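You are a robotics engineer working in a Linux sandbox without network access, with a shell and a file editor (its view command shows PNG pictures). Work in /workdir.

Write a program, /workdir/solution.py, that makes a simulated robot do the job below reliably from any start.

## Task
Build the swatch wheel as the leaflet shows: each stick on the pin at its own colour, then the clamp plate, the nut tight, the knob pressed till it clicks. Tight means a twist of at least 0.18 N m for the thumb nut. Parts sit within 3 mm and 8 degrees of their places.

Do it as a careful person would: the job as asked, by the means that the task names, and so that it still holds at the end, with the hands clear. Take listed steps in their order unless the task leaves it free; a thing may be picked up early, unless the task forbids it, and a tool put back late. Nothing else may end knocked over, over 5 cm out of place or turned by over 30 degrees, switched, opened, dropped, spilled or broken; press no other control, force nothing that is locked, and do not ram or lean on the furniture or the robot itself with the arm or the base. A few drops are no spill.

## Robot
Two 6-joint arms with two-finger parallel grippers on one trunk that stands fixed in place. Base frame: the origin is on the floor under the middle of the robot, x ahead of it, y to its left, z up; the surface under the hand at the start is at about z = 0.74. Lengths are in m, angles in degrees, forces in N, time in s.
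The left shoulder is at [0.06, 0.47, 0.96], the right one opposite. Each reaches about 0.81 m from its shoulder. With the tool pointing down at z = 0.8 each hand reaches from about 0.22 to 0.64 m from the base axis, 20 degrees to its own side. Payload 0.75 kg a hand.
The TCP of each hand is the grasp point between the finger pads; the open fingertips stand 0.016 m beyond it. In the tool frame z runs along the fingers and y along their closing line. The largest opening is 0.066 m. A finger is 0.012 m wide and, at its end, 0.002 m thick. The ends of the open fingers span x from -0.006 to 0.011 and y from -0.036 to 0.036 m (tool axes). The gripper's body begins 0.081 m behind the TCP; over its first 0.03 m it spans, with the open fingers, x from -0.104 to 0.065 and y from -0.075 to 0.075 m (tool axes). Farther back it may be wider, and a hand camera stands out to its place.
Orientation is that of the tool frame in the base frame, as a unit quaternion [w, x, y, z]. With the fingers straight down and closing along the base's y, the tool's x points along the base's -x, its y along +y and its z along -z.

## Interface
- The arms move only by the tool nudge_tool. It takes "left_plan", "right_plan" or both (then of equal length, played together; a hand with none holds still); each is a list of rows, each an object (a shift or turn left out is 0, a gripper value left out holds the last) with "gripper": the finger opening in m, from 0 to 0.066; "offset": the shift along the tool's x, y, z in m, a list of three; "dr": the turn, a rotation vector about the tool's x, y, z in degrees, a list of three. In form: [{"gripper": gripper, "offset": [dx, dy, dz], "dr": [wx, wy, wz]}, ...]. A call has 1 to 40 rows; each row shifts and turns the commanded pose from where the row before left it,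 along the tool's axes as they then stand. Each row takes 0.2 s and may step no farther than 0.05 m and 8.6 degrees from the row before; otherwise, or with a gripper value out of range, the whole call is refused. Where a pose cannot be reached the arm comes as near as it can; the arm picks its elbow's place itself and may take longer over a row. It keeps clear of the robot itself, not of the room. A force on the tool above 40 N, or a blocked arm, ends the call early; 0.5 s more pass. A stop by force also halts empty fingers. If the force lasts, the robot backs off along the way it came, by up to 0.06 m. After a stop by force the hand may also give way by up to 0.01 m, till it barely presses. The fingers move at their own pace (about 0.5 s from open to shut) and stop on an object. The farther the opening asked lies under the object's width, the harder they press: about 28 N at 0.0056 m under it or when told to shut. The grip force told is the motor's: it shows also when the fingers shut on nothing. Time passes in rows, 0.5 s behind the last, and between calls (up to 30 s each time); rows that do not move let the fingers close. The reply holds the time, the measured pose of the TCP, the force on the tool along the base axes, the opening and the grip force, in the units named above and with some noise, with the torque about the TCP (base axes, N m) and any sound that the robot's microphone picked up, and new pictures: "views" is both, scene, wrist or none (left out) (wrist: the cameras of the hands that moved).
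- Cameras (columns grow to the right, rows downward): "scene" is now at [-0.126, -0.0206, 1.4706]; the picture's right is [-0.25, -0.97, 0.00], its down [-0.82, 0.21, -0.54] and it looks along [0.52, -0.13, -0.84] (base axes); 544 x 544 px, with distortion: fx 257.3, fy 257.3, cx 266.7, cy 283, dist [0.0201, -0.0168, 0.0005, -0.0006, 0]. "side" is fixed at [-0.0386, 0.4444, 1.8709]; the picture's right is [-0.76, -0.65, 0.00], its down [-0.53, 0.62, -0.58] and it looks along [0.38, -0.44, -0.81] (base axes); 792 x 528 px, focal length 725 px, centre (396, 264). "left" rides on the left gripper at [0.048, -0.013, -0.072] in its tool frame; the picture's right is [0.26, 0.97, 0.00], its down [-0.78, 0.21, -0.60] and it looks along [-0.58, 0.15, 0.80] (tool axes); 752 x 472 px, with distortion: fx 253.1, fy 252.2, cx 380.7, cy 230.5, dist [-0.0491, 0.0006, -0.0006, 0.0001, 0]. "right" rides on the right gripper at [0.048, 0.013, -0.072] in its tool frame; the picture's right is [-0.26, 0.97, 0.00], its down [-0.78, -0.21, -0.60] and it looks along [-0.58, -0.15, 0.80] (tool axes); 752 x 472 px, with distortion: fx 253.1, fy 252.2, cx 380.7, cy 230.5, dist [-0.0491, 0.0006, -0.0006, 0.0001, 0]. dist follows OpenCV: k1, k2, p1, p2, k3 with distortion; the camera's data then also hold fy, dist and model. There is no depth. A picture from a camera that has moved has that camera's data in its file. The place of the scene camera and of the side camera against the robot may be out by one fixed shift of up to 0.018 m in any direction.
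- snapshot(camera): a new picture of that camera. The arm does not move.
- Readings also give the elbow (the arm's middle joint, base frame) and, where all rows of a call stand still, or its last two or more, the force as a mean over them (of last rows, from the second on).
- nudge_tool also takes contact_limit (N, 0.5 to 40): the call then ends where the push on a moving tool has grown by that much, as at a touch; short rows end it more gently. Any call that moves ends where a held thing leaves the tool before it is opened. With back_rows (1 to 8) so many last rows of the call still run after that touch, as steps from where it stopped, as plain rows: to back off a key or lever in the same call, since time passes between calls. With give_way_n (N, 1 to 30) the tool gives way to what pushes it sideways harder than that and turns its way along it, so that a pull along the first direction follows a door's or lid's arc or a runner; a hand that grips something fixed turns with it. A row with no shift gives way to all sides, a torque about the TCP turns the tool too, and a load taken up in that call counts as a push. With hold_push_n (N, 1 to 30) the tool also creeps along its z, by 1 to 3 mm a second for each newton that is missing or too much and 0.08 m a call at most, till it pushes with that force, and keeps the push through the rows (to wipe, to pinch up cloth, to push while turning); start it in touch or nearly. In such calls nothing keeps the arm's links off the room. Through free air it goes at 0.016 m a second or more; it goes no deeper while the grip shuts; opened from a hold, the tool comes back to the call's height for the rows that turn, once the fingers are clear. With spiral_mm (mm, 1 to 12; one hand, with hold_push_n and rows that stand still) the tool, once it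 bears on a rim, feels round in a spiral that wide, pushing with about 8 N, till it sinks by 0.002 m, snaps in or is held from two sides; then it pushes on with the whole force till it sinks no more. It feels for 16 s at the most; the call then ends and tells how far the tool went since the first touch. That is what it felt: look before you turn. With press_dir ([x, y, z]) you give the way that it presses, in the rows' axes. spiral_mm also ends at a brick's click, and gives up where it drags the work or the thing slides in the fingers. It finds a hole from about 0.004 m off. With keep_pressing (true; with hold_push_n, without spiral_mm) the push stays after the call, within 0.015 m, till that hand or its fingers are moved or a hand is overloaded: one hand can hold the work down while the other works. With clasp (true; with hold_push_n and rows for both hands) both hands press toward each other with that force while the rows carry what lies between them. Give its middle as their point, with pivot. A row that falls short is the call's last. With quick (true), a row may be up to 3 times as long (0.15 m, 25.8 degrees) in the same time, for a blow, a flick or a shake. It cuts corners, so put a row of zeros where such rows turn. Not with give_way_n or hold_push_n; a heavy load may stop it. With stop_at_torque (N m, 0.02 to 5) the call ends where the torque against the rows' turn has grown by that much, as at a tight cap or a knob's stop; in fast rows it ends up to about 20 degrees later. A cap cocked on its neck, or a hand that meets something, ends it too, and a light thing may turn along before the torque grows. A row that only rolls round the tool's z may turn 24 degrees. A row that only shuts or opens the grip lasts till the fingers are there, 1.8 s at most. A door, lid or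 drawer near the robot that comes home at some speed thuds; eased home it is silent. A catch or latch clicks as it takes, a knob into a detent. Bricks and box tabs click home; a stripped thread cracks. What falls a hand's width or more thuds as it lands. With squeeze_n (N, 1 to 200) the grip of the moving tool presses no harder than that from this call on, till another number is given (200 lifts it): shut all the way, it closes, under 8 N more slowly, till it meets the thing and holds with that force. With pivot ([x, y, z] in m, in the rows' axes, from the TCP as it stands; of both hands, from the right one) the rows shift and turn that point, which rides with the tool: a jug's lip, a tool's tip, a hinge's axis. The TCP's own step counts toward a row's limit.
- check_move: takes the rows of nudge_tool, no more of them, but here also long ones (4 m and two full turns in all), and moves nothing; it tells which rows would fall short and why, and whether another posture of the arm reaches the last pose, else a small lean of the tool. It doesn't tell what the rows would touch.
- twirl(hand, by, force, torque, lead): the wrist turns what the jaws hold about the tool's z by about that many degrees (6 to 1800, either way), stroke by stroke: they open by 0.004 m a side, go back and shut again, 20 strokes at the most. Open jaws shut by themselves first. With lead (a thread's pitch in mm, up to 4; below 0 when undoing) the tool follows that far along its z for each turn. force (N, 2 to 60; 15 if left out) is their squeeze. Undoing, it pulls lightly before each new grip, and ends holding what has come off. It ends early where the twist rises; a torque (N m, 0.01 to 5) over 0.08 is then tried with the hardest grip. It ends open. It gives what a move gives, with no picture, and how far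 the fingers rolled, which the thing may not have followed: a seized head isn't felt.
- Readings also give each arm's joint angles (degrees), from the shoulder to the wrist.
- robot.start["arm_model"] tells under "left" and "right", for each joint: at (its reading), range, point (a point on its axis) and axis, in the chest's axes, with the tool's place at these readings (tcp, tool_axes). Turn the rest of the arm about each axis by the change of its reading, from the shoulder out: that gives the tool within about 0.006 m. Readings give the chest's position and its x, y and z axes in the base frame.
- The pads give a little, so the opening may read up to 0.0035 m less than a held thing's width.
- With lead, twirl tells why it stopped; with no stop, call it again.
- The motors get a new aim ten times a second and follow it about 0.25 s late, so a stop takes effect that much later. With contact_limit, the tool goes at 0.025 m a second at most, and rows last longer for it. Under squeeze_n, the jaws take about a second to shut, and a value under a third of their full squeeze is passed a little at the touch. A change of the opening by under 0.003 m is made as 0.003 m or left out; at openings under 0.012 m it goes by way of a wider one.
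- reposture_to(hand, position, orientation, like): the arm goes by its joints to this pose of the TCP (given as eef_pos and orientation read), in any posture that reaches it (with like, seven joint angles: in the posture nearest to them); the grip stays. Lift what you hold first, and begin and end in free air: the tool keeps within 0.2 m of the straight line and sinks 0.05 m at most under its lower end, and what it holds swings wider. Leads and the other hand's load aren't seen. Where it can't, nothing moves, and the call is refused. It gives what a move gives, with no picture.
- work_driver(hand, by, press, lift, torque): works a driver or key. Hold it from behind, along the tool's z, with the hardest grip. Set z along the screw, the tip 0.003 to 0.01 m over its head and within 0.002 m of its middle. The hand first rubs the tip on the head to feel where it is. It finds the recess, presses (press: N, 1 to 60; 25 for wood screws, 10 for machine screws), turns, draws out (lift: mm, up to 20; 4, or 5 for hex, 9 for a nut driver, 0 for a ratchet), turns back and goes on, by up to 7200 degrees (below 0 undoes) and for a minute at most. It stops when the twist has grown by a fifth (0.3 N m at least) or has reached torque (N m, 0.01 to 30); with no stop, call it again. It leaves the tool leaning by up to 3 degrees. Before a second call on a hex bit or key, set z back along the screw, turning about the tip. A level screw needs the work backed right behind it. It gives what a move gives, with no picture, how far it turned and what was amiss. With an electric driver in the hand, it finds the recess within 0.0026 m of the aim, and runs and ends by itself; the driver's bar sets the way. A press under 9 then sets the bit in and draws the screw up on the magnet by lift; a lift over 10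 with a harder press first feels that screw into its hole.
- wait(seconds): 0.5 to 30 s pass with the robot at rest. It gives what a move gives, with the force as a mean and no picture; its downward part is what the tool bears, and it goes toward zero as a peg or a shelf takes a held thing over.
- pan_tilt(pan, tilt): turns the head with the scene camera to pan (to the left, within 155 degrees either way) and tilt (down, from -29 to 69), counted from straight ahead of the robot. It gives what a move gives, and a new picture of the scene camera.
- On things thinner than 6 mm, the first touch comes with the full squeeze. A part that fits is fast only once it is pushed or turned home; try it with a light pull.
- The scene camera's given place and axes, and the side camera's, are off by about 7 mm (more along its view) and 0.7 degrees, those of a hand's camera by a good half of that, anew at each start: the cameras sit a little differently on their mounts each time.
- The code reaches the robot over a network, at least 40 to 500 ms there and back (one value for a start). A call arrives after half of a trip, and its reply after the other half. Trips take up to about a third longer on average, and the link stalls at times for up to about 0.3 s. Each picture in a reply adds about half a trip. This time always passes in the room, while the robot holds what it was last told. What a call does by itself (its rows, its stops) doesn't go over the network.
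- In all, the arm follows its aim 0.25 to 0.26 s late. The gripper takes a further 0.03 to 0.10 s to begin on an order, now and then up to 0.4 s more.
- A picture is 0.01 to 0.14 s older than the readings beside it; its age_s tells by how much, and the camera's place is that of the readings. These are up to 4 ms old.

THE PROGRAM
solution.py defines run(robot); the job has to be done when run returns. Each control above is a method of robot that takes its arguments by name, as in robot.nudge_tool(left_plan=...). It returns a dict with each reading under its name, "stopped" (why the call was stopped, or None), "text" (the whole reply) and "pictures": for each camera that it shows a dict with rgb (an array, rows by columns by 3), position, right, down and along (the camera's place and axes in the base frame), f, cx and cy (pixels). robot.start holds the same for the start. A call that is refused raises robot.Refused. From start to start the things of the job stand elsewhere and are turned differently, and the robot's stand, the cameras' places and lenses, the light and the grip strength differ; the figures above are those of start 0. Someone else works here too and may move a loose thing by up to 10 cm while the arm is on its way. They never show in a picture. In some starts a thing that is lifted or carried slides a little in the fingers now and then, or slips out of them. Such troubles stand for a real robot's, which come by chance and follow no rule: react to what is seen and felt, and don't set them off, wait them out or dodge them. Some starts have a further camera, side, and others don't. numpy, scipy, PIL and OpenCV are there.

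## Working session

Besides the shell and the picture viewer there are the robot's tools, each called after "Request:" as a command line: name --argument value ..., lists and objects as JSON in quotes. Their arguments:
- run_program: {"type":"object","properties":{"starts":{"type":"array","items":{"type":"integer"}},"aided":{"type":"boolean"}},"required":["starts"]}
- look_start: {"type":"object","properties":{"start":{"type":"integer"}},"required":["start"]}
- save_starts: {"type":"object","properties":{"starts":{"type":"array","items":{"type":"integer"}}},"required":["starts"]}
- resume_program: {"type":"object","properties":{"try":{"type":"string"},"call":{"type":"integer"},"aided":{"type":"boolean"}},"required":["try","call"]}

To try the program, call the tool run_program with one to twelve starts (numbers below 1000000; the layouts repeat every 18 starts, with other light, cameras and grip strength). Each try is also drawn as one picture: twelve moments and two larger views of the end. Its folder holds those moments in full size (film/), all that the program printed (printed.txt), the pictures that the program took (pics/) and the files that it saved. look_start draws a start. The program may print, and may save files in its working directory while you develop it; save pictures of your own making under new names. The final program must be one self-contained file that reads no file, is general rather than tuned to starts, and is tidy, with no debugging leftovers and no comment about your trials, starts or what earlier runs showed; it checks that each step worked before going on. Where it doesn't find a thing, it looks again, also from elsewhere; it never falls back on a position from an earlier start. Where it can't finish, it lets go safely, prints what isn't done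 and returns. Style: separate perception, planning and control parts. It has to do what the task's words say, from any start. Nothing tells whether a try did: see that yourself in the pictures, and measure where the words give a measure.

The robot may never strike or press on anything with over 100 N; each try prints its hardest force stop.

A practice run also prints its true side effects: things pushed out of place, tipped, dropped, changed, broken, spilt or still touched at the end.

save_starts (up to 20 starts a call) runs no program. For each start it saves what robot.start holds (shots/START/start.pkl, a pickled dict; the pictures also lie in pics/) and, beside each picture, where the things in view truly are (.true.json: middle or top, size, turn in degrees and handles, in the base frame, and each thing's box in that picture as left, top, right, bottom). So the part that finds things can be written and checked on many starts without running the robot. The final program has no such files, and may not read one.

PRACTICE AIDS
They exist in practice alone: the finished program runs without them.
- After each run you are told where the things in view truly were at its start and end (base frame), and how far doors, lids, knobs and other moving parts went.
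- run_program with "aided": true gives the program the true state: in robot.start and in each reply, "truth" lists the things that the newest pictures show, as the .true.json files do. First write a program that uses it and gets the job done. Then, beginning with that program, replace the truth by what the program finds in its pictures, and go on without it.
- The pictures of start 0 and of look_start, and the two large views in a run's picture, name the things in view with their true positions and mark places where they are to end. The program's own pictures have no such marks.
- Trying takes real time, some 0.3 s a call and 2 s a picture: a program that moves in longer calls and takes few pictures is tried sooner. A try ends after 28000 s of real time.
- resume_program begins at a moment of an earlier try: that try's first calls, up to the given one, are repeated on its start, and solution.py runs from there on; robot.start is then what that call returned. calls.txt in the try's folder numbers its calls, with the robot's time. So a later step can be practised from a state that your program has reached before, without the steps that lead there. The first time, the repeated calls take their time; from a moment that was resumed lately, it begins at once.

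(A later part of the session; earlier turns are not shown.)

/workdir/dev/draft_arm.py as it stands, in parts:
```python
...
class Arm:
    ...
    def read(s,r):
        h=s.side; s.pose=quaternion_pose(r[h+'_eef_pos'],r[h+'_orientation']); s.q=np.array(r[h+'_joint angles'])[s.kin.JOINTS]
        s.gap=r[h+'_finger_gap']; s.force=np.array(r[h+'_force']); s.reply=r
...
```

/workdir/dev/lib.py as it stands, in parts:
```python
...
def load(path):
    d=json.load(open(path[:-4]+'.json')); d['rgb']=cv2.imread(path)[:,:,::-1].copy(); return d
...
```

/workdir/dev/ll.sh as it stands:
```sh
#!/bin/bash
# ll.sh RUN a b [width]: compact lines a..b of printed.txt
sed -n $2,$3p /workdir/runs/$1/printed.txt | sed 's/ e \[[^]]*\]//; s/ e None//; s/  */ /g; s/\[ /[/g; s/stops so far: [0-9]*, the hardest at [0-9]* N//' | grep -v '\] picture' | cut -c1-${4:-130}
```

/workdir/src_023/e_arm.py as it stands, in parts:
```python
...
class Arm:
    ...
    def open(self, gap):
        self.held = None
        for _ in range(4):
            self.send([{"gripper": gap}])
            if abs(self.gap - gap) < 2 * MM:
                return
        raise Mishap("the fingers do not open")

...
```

View /workdir/start0/pics/000_side.png

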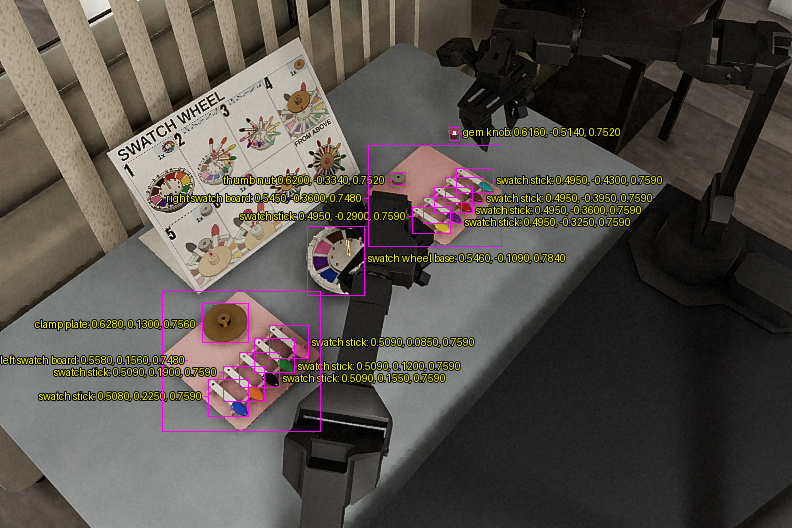

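```bash
cd /workdir && dev/ll.sh 023_start39 818 905 140; python3 - <<'P'
import pickle,numpy as np
L=pickle.load(open('runs/023_start39/log.pkl','rb'))
for e in L:
    if 568<=e['n']<=610:
        T={t['name']:t for t in e['r'].get('truth',[])}
        print(e['n'],[(T[k]['centre'],T[k]['yaw'],T[k]['tilt']) for k in('swatch wheel base','thumb nut') if k in T])
P
```

```text
 [541 780] r 14 [312.7 -0.2 821.8] q [59 44 67 7 70 149] F [-3.0, -6.3, 0.2] g 25.9 32 tw 0.07
 [542 781] r 1 [312.6 -0.2 822.2] q [59 44 67 7 70 150] F [-5.9, -10.4, -0.6] g 37.8 0 tw -0.01
 [543 784] r 14 [312.2 0.8 821.2] q [59 44 67 7 70 -150] F [1.4, 1.1, 0.5] g 37.8 0 tw -0.03
 [544 785] r 1 [312.5 -0.4 821.2] q [59 44 67 7 70 -150] F [-1.7, -1.2, 1.0] g 27.4 33 tw 0.01
 [545 788] r 14 [312.4 -0.5 820.8] q [59 44 67 7 70 149] F [-6.7, -9.2, -1.1] g 27.4 33 tw 0.07
 [546 789] r 1 [311.9 -0.1 820.9] q [59 44 67 7 70 150] F [-0.2, -1.5, 0.9] g 38.5 0 tw 0.08
 [547 793] r 14 [312.2 -0.6 820.9] q [59 44 67 7 70 -149] F [0.1, 0.2, 0.2] g 38.5 0 tw -0.08
 [548 794] r 1 [312.3 -0.4 820.8] q [59 44 67 7 70 -149] F [5.2, 7.7, 7.3] g 27.4 32 tw -0.03
 [549 796] r 14 [312.6 -0.7 820.7] q [59 44 67 7 70 -42] F [3.4, 7.0, 2.4] g 25.9 33 tw -0.22 stopped in row 6 (right hand): the torque grew
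 [550 797] r 1 [312.6 -0.8 820.8] q [59 44 67 7 70 -43] F [-2.7, -5.4, -4.9] g 25.9 34 tw -0.16
 [551 798] r 2 [312.5 -0.8 820.8] q [59 44 67 7 70 -41] F [4.4, 5.2, -4.0] g 25.9 33 tw 0.25
# draw_nut_tight right
 [552 799] r 3 [312.5 -0.6 820.8] q [59 44 67 7 70 -40] F [3.0, 1.9, -1.0] g 25.9 33 tw 0.08
 [553 800] r 2 [312.5 -0.4 820.7] q [59 44 67 7 70 -36] F [2.9, 2.4, -1.1] g 25.9 33 tw 0.23
 [554 801] r 2 [312.6 -0.3 820.7] q [59 44 68 7 70 -31] F [3.6, 3.7, 0.2] g 25.9 34 tw 0.26
 [555 802] r 2 [312.6 -0. 820.7] q [59 44 67 7 70 -26] F [1.0, 1.4, 0.2] g 25.9 33 tw 0.22
 [556 803] r 2 [312.9 0.6 820.5] q [59 44 67 7 70 -21] F [1.2, 1.2, -1.0] g 25.9 33 tw 0.30
 [557 804] r 2 [312.8 1.3 820.6] q [59 44 67 7 69 -16] F [3.3, 4.9, -0.1] g 25.9 33 tw 0.25
 [558 805] r 2 [312.7 1.5 820.6] q [59 44 67 7 69 -10] F [-1.0, -0.7, -4.4] g 25.9 33 tw 0.17
 [559 806] r 2 [312.5 1.6 820.5] q [59 44 67 7 69 -6] F [1.0, 2.3, -2.6] g 25.9 34 tw 0.27
 [560 807] r 2 [312.5 1.8 820.3] q [59 44 68 7 69 -1] F [1.2, 2.2, -2.4] g 25.9 33 tw 0.32
 [561 808] r 2 [312.5 1.9 820.3] q [59 44 67 7 69 4] F [2.8, 5.3, -0.9] g 25.9 33 tw 0.35
 [562 809] r 2 [312.1 1.7 820.4] q [59 44 67 7 69 9] F [-6.1, -10.6, -6.1] g 25.9 33 tw 0.17
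 [563 810] r 3 [311.7 0.5 820.6] q [59 44 68 7 70 10] F [-4.2, -9.5, -8.8] g 25.9 33 tw 0.06
 [564 811] r 1 [311.9 0.8 820.9] q [59 44 67 7 70 10] F [0.0, -1.3, -3.2] g 37.8 0 tw -0.00
 [565 813] r 8 [312.2 2. 821.8] q [59 44 67 7 70 -150] F [7.6, 13.2, -1.8] g 37.8 0 tw -0.04
 [566 814] r 1 [312.9 1. 821.8] q [59 44 67 7 70 -150] F [-0.7, -2.1, -4.7] g 27.7 33 tw -0.10
 [567 816] r 3 [313. 1.1 821.7] q [59 44 67 7 70 -149] F [3.5, 4.4, 3.0] g 27.7 33 tw -0.04
 [568 816] r 2 [314. 1.2 821.6] q [59 44 67 7 69 -145] F [6.0, 6.5, 4.8] g 27.4 33 tw -0.02
 [569 817] r 2 [315.4 1.1 821.8] q [59 44 67 7 69 -140] F [5.3, 7.7, 3.3] g 26.6 33 tw -0.01
 [570 818] r 2 [316.3 0.9 821.5] q [59 44 67 7 69 -136] F [6.3, 3.7, 0.3] g 25.9 33 tw 0.14
 [571 819] r 2 [316.7 0.7 821.5] q [59 44 67 7 69 -131] F [6.6, 5.0, 0.3] g 25.9 33 tw 0.18
 [572 820] r 2 [316.8 0.6 821.4] q [59 44 68 7 69 -126] F [5.9, 6.3, 1.7] g 25.9 33 tw 0.20
 [573 822] r 2 [317.3 0.4 821.2] q [59 44 67 6 69 -121] F [8.1, 8.4, 3.7] g 25.6 33 tw 0.24
 [574 822] r 2 [318.2 -0.1 821.5] q [59 44 67 6 69 -116] F [3.6, -1.0, -0.3] g 25.2 33 tw 0.23
 [575 824] r 2 [320.9 -0.3 820.9] q [59 44 67 6 69 -110] F [5.3, 7.7, 0.9] g 0.0 26 tw -0.02 stopped in row 2 (right hand): the held thing l
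 [576 825] r 1 [320.4 -0.8 821.1] q [59 44 68 6 69 -108] F [2.2, -2.2, -3.1] g 0.0 26 tw 0.03
 [577 826] r 3 [319.1 -1.6 822.4] q [59 44 67 7 69 -108] F [3.2, -0.7, -6.7] g 0.0 25 tw 0.01
 [578 827] r 1 [313.3 -0.4 822.6] q [59 44 67 6 70 -108] F [-0.9, -3.1, -4.3] g 38.2 0 tw 0.03
 [579 828] r 3 [313. 1.6 823.2] q [59 44 67 7 70 -149] F [0.6, 2.5, -5.2] g 38.5 2 tw -0.12
 [580 830] r 1 [313.7 3.2 826.8] q [59 44 67 7 70 -150] F [5.9, 10.4, -0.4] g 0.0 22 tw 0.02
Trying again: the fingers have lost the nut
# recover
 [581 830] r 1 [313.2 2. 825.7] q [59 44 67 7 70 -150] F [2.5, 5.9, -2.5] g 20.2 0 tw 0.02
 [582 832] r 4 [315.2 4.3 867.6] q [59 40 65 6 74 -150] F [-0.4, 0.2, -5.5] g 20.2 0 tw -0.00
# tighten_nut
# reach_for_nut
 [583 834] r 7 [315.2 3.1 883.3] q [59 39 64 7 76 -153] F [1.3, 2.4, 3.8] g 65.9 0 tw 0.03
 find_wheel True -> [298.2 -6.1 789.1] tilt(0.0 -0.0) yaw -75.6 s0.85 n172
Trying again: the wheel has moved
# recover
 [585 836] r 1 [315.2 3. 883.2] q [59 39 64 7 76 -153] F [1.3, 1.5, 3.4] g 65.9 0 tw 0.05
# tighten_nut
# reach_for_nut
 [586 838] r 7 [299.2 -3.8 880.3] q [60 36 70 6 73 -153] F [1.4, 2.6, 3.7] g 65.9 0 tw 0.01
 find_wheel True -> [298.8 -5.9 790.8] tilt(0.0 -0.0) yaw -75.8 s0.76 n156
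 height_on_post thumb nut -> 0.019420779175133962
 [588 840] r 7 [299.9 -3.6 856.2] q [60 38 72 7 70 -154] F [1.3, 2.0, 2.6] g 40.0 0 tw 0.03
 [589 842] r 7 [300.1 -4.5 854.1] q [60 38 71 7 70 -154] F [0.5, -0.1, 1.8] g 40.0 0 tw 0.08
 [590 844] r 7 [299.9 -4.8 853.5] q [60 38 71 7 70 -154] F [2.5, 1.6, 3.3] g 40.0 0 tw 0.06
 [591 846] r 7 [299.3 -5. 849.3] q [60 39 72 7 69 -154] F [-1.4, -2.0, 3.7] g 40.0 0 tw 0.04
 [592 848] r 6 [299.3 -4.3 836. ] q [60 40 72 7 68 -154] F [1.3, 2.2, 4.0] g 40.0 0 tw 0.03
 [593 849] r 3 [299. -5.1 830.1] q [60 40 73 7 67 -154] F [-0.2, -0.1, 2.7] g 40.0 0 tw 0.01
# run_nut_down right
 [594 850] r 1 [299.2 -5. 830. ] q [60 40 73 7 67 -154] F [3.0, 2.5, 4.6] g 27.7 33 tw 0.06
 [595 852] r 14 [307.7 -7.3 829.7] q [59 40 73 7 67 -99] F [1.6, 1.5, 1.0] g 0.0 26 tw 0.03 stopped in row 3 (right hand): the held thing le
 [596 853] r 1 [307.5 -7.3 829.7] q [59 40 73 7 66 -99] F [5.9, -0.1, 4.9] g 0.0 25 tw 0.02
 [597 854] r 2 [307.5 -7.4 829.6] q [59 40 73 6 66 -95] F [2.9, -4.3, 4.4] g 0.0 26 tw 0.03
 [598 855] r 2 [307.6 -7.4 829.5] q [59 40 73 6 67 -91] F [5.0, 1.7, 8.9] g 0.0 25 tw 0.06
 [599 858] r 12 [306.8 -8.4 828.5] q [59 40 73 7 67 150] F [4.1, -4.1, 4.3] g 0.0 25 tw 0.05
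 [600 859] r 1 [321.9 -11.1 831.1] q [58 40 72 6 66 150] F [13.1, -0.2, 4.5] g 35.6 0 tw 0.00
 [601 860] r 1 [321.9 -11.1 831.1] q [58 40 72 6 66 150] F [14.6, -1.2, 4.3] g 35.6 0 tw -0.00
 [602 860] r 1 [321.9 -11.1 831.1] q [58 40 72 6 66 150] F [13.3, -0.8, 4.1] g 35.6 0 tw -0.02
 [603 861] r 1 [321.9 -11.1 831.1] q [58 40 72 6 66 150] F [13.6, -1.3, 4.0] g 35.6 0 tw -0.02
Trying again: the fingers do not open
# recover
 [604 862] r 1 [324.2 -11.5 831.5] q [58 40 72 5 66 150] F [14.0, -1.3, 5.0] g 41.0 0 tw 0.04
 [605 863] r 1 [324.2 -11.5 831.5] q [58 40 72 5 66 150] F [15.1, -1.1, 4.8] g 41.0 0 tw -0.01
 [606 864] r 1 [324.2 -11.5 831.5] q [58 40 72 5 66 150] F [13.1, -2.2, 3.7] g 41.0 0 tw -0.03
 [607 865] r 1 [324.2 -11.5 831.5] q [58 40 72 5 66 150] F [12.4, -2.4, 3.8] g 41.0 0 tw -0.03
# tighten_nut
# reach_for_nut
 [608 866] r 4 [309.1 -0.3 885.9] q [60 36 69 5 72 151] F [-0.4, -0.1, -6.4] g 43.6 0 tw 0.06
 [609 871] r repost [297.3 -9.2 866. ] q [60 38 70 7 74 -153] F [-0.7, -1.5, 1.4] g 43.6 0 tw 0.02
 [610 873] r 7 [299.5 -8.8 863.9] q [60 38 70 7 74 -154] F [1.0, -0.2, 2.6] g 65.5 0 tw 0.07
568 [([0.309, -0.001, 0.784], -168.0, 0), ([0.309, -0.001, 0.812], 30.0, 0)]
569 [([0.309, -0.001, 0.784], -168.0, 0), ([0.309, -0.001, 0.812], 30.0, 0)]
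570 [([0.309, -0.001, 0.784], -168.0, 0), ([0.309, -0.001, 0.812], 30.0, 0)]
571 [([0.309, -0.001, 0.784], -168.0, 0), ([0.309, -0.001, 0.812], 30.0, 0)]
572 [([0.309, -0.001, 0.784], -168.0, 0), ([0.309, -0.001, 0.812], 29.0, 0)]
573 [([0.308, -0.001, 0.784], -168.0, 0), ([0.309, -0.001, 0.812], 28.0, 0)]
574 [([0.308, -0.001, 0.784], -168.0, 0), ([0.308, -0.001, 0.812], 28.0, 0)]
575 [([0.297, 0.002, 0.784], -161.0, 0), ([0.297, 0.002, 0.812], 36.0, 0)]
576 [([0.297, 0.002, 0.785], -161.0, 0), ([0.297, 0.002, 0.812], 36.0, 0)]
577 [([0.296, 0.002, 0.785], -161.0, 1), ([0.296, 0.002, 0.813], 36.0, 1)]
578 [([0.297, 0.002, 0.784], -161.0, 0), ([0.297, 0.002, 0.812], 36.0, 0)]
579 [([0.296, 0.002, 0.784], -160.0, 0), ([0.296, 0.002, 0.812], 37.0, 0)]
580 [([0.294, -0.007, 0.784], -165.0, 0), ([0.294, -0.007, 0.812], 32.0, 0)]
581 [([0.294, -0.007, 0.784], -165.0, 0), ([0.294, -0.007, 0.812], 32.0, 0)]
582 [([0.294, -0.007, 0.784], -165.0, 0), ([0.294, -0.007, 0.812], 32.0, 0)]
583 [([0.294, -0.007, 0.784], -165.0, 0), ([0.294, -0.007, 0.812], 32.0, 0)]
584 [([0.294, -0.007, 0.784], -165.0, 0), ([0.294, -0.007, 0.812], 32.0, 0)]
585 [([0.294, -0.007, 0.784], -165.0, 0), ([0.294, -0.007, 0.812], 32.0, 0)]
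586 [([0.294, -0.007, 0.784], -165.0, 0), ([0.294, -0.007, 0.812], 32.0, 0)]
587 [([0.294, -0.007, 0.784], -165.0, 0), ([0.294, -0.007, 0.812], 32.0, 0)]
588 [([0.294, -0.007, 0.784], -165.0, 0), ([0.294, -0.007, 0.812], 32.0, 0)]
589 [([0.294, -0.007, 0.784], -165.0, 0), ([0.294, -0.007, 0.812], 32.0, 0)]
590 [([0.294, -0.007, 0.784], -165.0, 0), ([0.294, -0.007, 0.812], 32.0, 0)]
591 [([0.294, -0.007, 0.784], -165.0, 0), ([0.294, -0.007, 0.812], 32.0, 0)]
592 [([0.294, -0.007, 0.784], -165.0, 0), ([0.294, -0.007, 0.812], 32.0, 0)]
593 [([0.294, -0.007, 0.784], -165.0, 0), ([0.294, -0.007, 0.812], 32.0, 0)]
594 [([0.294, -0.007, 0.784], -165.0, 0), ([0.294, -0.007, 0.812], 32.0, 0)]
595 [([0.288, -0.015, 0.784], -171.0, 0), ([0.288, -0.015, 0.812], 25.0, 0)]
596 [([0.288, -0.015, 0.784], -171.0, 0), ([0.288, -0.015, 0.812], 25.0, 0)]
597 [([0.288, -0.015, 0.784], -171.0, 0), ([0.288, -0.015, 0.812], 25.0, 0)]
598 [([0.288, -0.015, 0.784], -171.0, 0), ([0.288, -0.015, 0.812], 25.0, 0)]
599 [([0.288, -0.013, 0.784], -170.0, 0), ([0.288, -0.013, 0.812], 26.0, 0)]
600 [([0.286, -0.014, 0.786], -171.0, 3), ([0.285, -0.014, 0.814], 26.0, 3)]
601 [([0.286, -0.014, 0.786], -171.0, 3), ([0.285, -0.014, 0.814], 26.0, 3)]
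602 [([0.286, -0.014, 0.786], -171.0, 3), ([0.285, -0.014, 0.814], 26.0, 3)]
603 [([0.286, -0.014, 0.786], -171.0, 2), ([0.285, -0.014, 0.814], 26.0, 3)]
604 [([0.286, -0.014, 0.787], -171.0, 3), ([0.284, -0.015, 0.814], 26.0, 3)]
605 [([0.286, -0.014, 0.787], -171.0, 3), ([0.284, -0.015, 0.814], 26.0, 3)]
606 [([0.286, -0.014, 0.787], -171.0, 3), ([0.284, -0.015, 0.814], 26.0, 3)]
607 [([0.286, -0.014, 0.787], -171.0, 3), ([0.284, -0.015, 0.814], 26.0, 3)]
608 [([0.288, -0.014, 0.784], -171.0, 0), ([0.288, -0.014, 0.812], 26.0, 0)]
609 [([0.288, -0.014, 0.784], -171.0, 0), ([0.288, -0.014, 0.812], 26.0, 0)]
610 [([0.288, -0.014, 0.784], -171.0, 0), ([0.288, -0.014, 0.812], 26.0, 0)]
```

```bash
cd /workdir && cat > dev/n1.py <<'P'
import pickle,numpy as np,glob,re,sys
for run in sum((sorted(glob.glob('runs/'+a+'*')) for a in sys.argv[1:]),[]):
    txt=open(run+'/printed.txt').read().split('\n')
    if not any('draw_nut_tight' in l for l in txt): continue
    L={e['n']:e for e in pickle.load(open(run+'/log.pkl','rb'))}
    i=[k for k,l in enumerate(txt) if 'draw_nut_tight' in l][0]; n0=int(re.search(r'\[(\d+)',txt[i+1])[1]); j=i+1
    while txt[j].startswith('  [') and 'picture' not in txt[j]: j+=1
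    n1=int(re.search(r'\[(\d+)',txt[j-1])[1]); out=[]; rel0=None
    for n in range(n0-3,n1-2):
        e=L[n]; T={t['name']:t for t in e['r'].get('truth',[])}; s=e['side']
        tw=-np.dot(e['r'][s+'_ft_torque'],e['reading'][:3,2]); a=''
        if 'thumb nut' in T and 'swatch wheel base' in T:
            w,r=T['swatch wheel base']['yaw'],T['thumb nut']['yaw']-T['swatch wheel base']['yaw']
            if rel0 is None: rel0,w0=r,w
            a='%d/%d'%((rel0-r+180)%360-180,(w0-w+180)%360-180)
        out.append('%s%.2f(%.0f)%s'%('|' if n==n0 else '',tw,e['r'][s+'_force'][2],a))
    print(run[5:],' '.join(out[:22]))
P
python3 dev/n1.py 021 023
```

```text
021_start0 -0.15(0)0/0 -0.03(-7)-1/0 0.18(-2)2/0 |0.07(-1)2/0 0.12(-1)6/0 0.23(-3)11/0 0.22(-3)15/0 0.21(-2)20/0 0.31(-1)24/0 0.30(-1)28/1 0.27(-1)31/2 0.15(-6)32/2
021_start1 -0.15(-0)0/0 -0.13(-0)0/0 0.19(-4)3/0 |0.08(-2)3/0 0.16(-0)5/2 0.17(-4)10/2 0.18(-4)15/2 0.13(-8)18/4 0.20(-6)19/8 0.26(-3)20/10 0.27(-1)25/10 0.36(0)30/10 0.18(-7)29/11
021_start11 -0.26(0)0/0 -0.12(-1)-1/0 0.26(-4)2/0 |0.18(-1)2/0 0.20(0)6/1 0.33(1)10/1 0.22(1)13/2 0.32(-0)15/4 0.32(-1)18/5 0.33(0)20/8 0.14(-5)21/8
021_start12 0.05(2)0/0 0.08(-3)0/0 0.16(-7)3/0 |0.09(-5)4/0 0.23(-2)7/2 0.21(-2)12/2 0.21(-2)16/3 0.38(-1)20/3 0.32(-2)23/5 0.15(-5)24/5
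021_start13 0.03(1)0/0 0.10(-5)0/0 0.22(-5)2/1 |0.13(-2)2/1 0.31(0)7/1 0.31(-0)10/3 0.30(-0)13/4 0.17(-1)14/4
021_start14 0.09(-4)0/0 0.13(-9)1/3 0.17(-6)2/6 |0.09(-1)3/6 0.28(-3)6/7 0.33(-1)8/10 0.24(-2)9/14 0.26(-5)10/17 0.27(-5)11/21 0.30(-4)12/25 0.30(-5)12/29 0.29(-4)13/33 0.20(-6)13/33
021_start15 -0.20(-0)0/0 -0.10(-1)0/0 0.23(-2)2/0 |0.13(-0)2/0 0.26(0)7/0 0.29(-0)11/0 0.26(0)16/0 0.25(0)17/0 0.19(0)18/0 0.14(-1)18/0 0.08(-0)18/0 0.03(-2)18/0 0.10(-3)18/0 -0.01(-3)18/0 -0.07(-0)18/-1 -0.09(0)18/-1 0.21(2)18/-1 0.32(0)19/-1 0.35(1)23/-1 -0.01(-1)23/0
021_start3 -0.28(1)0/0 -0.07(-6)-1/0 0.23(-6)0/0 |0.07(-4)0/0 0.17(-8)1/3 0.26(-3)1/6 0.31(-4)3/8 0.29(-2)7/9 0.28(-4)9/12 0.16(-5)9/12
021_start4 -0.16(0)0/0 -0.11(-7)-1/0 0.13(-9)0/2 |0.13(-7)0/2 0.15(-5)3/3 0.19(-3)8/3 0.24(-4)13/3 0.21(-2)16/4 0.27(-1)18/7 0.24(0)23/7 0.30(0)26/8 0.41(0)30/8 0.25(-6)31/8
021_start6 -0.17(-0)0/0 0.00(-10)0/-1 0.21(-7)1/0 |0.09(0)2/0 0.22(-4)5/0 0.22(-3)9/1 0.27(-3)13/2 0.32(-2)14/5 0.31(-2)19/5 0.17(-8)19/5
021_start9 -0.08(0)0/0 -0.05(-2)0/0 0.23(-4)3/0 |0.14(-3)3/0 0.25(0)8/0 0.29(-0)12/0 0.26(-1)17/0 0.31(-1)18/3 0.28(0)19/6 0.32(-0)21/6 0.05(-8)22/6
023_start19 -0.05(0)0/0 0.05(-4)0/0 0.22(-7)1/3 |0.12(-3)1/3 0.27(-2)3/5 0.28(4)8/5 0.34(-2)13/5 0.21(-3)14/5
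023_start20 -0.19(1)0/0 -0.13(-0)-1/0 0.16(-3)1/0 |0.09(1)2/0 0.24(1)6/0 0.22(2)9/1 0.22(-1)14/1 0.24(1)18/1 0.29(2)22/1 0.30(-0)26/2 0.34(-1)28/4 0.08(-8)29/5
023_start25 -0.14(1)0/0 -0.14(-4)0/0 0.17(-6)2/0 |0.11(-1)3/0 0.19(3)6/0 0.19(0)11/0 0.21(-1)16/0 0.29(-1)21/0 0.27(-2)25/0 0.29(-1)28/1 0.36(-0)33/1 0.17(-4)33/1
023_start26 -0.14(0)0/0 -0.14(-2)-1/0 0.15(-3)2/0 |0.11(-1)2/0 0.16(2)6/0 0.13(5)10/0 0.21(1)15/0 0.22(1)20/0 0.23(-2)24/0 0.32(-1)29/0 0.32(-1)30/3 0.35(-4)33/5 0.09(-8)33/6
023_start33 -0.17(1)0/0 -0.09(-6)-1/0 0.17(-4)2/0 |0.06(6)2/0 0.23(4)6/0 0.23(4)10/0 0.25(4)15/0 0.22(-6)19/1 0.24(-5)20/4 0.20(-4)22/7 0.26(-3)23/10 0.26(-3)26/12 0.25(-1)28/15 0.27(-2)29/18 0.32(0)34/18 0.29(-4)35/22 0.10(-6)35/23
023_start34 -0.28(2)0/0 0.15(0)-1/0 0.27(-1)1/0 |0.12(2)1/0 0.28(0)5/0 0.35(-0)9/0 0.32(-0)13/1 0.21(-3)13/1
023_start35 -0.15(2)0/0 0.08(-0)-3/0 0.22(-0)0/0 |0.16(3)1/0 0.25(0)4/0 0.28(0)8/0 0.23(0)12/0 0.37(-1)15/1 0.25(0)16/1
023_start36 -0.17(2)0/0 -0.05(-1)0/0 0.20(-3)2/0 |0.08(6)3/0 0.24(3)6/0 0.26(1)10/0 0.24(-0)15/0 0.33(-2)19/0 0.20(-6)23/1 0.31(-2)23/5 0.28(-0)25/8 0.31(-2)27/11 0.19(-4)27/11
023_start39 -0.22(2)0/0 -0.16(-5)0/0 0.25(-4)2/0 |0.08(-1)2/0 0.23(-1)6/0 0.26(0)10/0 0.22(0)14/1 0.30(-1)17/2 0.25(-0)19/5 0.17(-4)21/8 0.27(-3)21/12 0.32(-2)23/15 0.35(-1)27/16 0.17(-6)28/20 0.06(-9)27/22 -0.00(-3)27/22 -0.04(-2)27/22 -0.10(-5)28/21 -0.04(3)28/21 -0.02(5)28/21 -0.01(3)28/21 0.14(0)28/21
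023_start40 -0.18(2)0/0 -0.04(-4)-1/0 0.22(-5)2/0 |0.13(-0)2/0 0.21(-0)5/1 0.23(-0)9/1 0.32(1)14/1 0.26(2)18/1 0.30(1)21/2 0.33(-1)26/2 0.37(1)27/5 0.18(-4)28/5
```

```bash
cd /workdir && ls runs/023_start39 runs/023_start39/film | head -40; tail -3 runs/023_start39/calls.txt | cut -c1-300; ls dev | tr '\n' ' '; python3 - <<'P'
import pickle
L=pickle.load(open('runs/023_start39/log.pkl','rb'))
print(L[553]['r']['text'][:900])
P
```

```text
runs/023_start39:
calls.txt
film
film.png
log.pkl
pics
printed.txt
solution.py

runs/023_start39/film:
00_0s.png
01_40s.png
02_82s.png
03_121s.png
04_173s.png
05_242s.png
06_303s.png
07_417s.png
08_575s.png
09_709s.png
10_830s.png
11_931s.png
658 927.6 s snapshot
659 928.7 s nudge_tool
660 930.7 s reposture_to
base.py draft_arm.py e1.py e2.py e3.py e4.py e5.py e6.py e7.py e8.py e9.py ed.py h1.py h2.py h3.py h4.py h_a.pkl h_b.pkl hook.py kin.py lg.sh lib.py ll.sh mk.sh mont.py n1.py rs.sh s1.py s2.py sk_020_start2.pkl sk_020_start5.pkl sk_020_start6.pkl sk_020_start8.pkl t1.py t2.py t3.py t4.py t5.py t6.py u1.py u2.py u3.py u4.py u5.py u6.py v1.py v2.py v3.py v4.py v5.py v6.py v7.py v8.py v9.py vis.py w1.py w10.py w11.py w2.py w3.py w4.py w5.py w6.py w7.py w8.py w9.py x1.py x10.py x11.py x12.py x13.py x14.py x15.py x16.py x17.py x18.py x19.py x2.py x20.py x21.py x22.py x23.py x24.py x25.py x26.py x27.py x3.py x4.py x5.py x6.py x7.py x8.py x9.py clock: 801.3
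left_eef_pos: [0.3554, 0.4667, 0.8988]
left_orientation: [-0.011, -0.012, 1.0, 0.013]
left_force: [0.7, -0.5, 1.7]
left_ft_torque: [-0.02, 0.28, 0.0]
left_finger_gap: 0.0655
left_grasp_force: 0.0
left_joint angles: [1.6, -2.1, 0.0, 125.1, -1.7, 58.4, 3.9]
left_elbow: [0.109, 0.4691, 1.262]
right_eef_pos: [0.3104, -0.0067, 0.8263]
right_orientation: [-0.023, -0.692, 0.72, 0.051]
right_force: [3.6, 3.7, 0.2]
right_ft_torque: [-0.22, 0.18, 0.29]
right_finger_gap: 0.0259
right_grasp_force: 33.6
right_joint angles: [59.2, 43.9, 0.0, 67.6, 6.8, 69.7, -31.0]
right_elbow: [0.189, -0.2539, 1.1349]
right joints allow a turn about the tool's z of: [200.0, -140.0]
chest position: [-0.0002, -0.0004, 0.9599]
chest axes: [[1.0, 0.0, 0.0001], [0.0, 1.0, 0.0001], [-0.0001, -0.0001, 1.0]]
head pan, tilt: [-0.5, 47.9]
```

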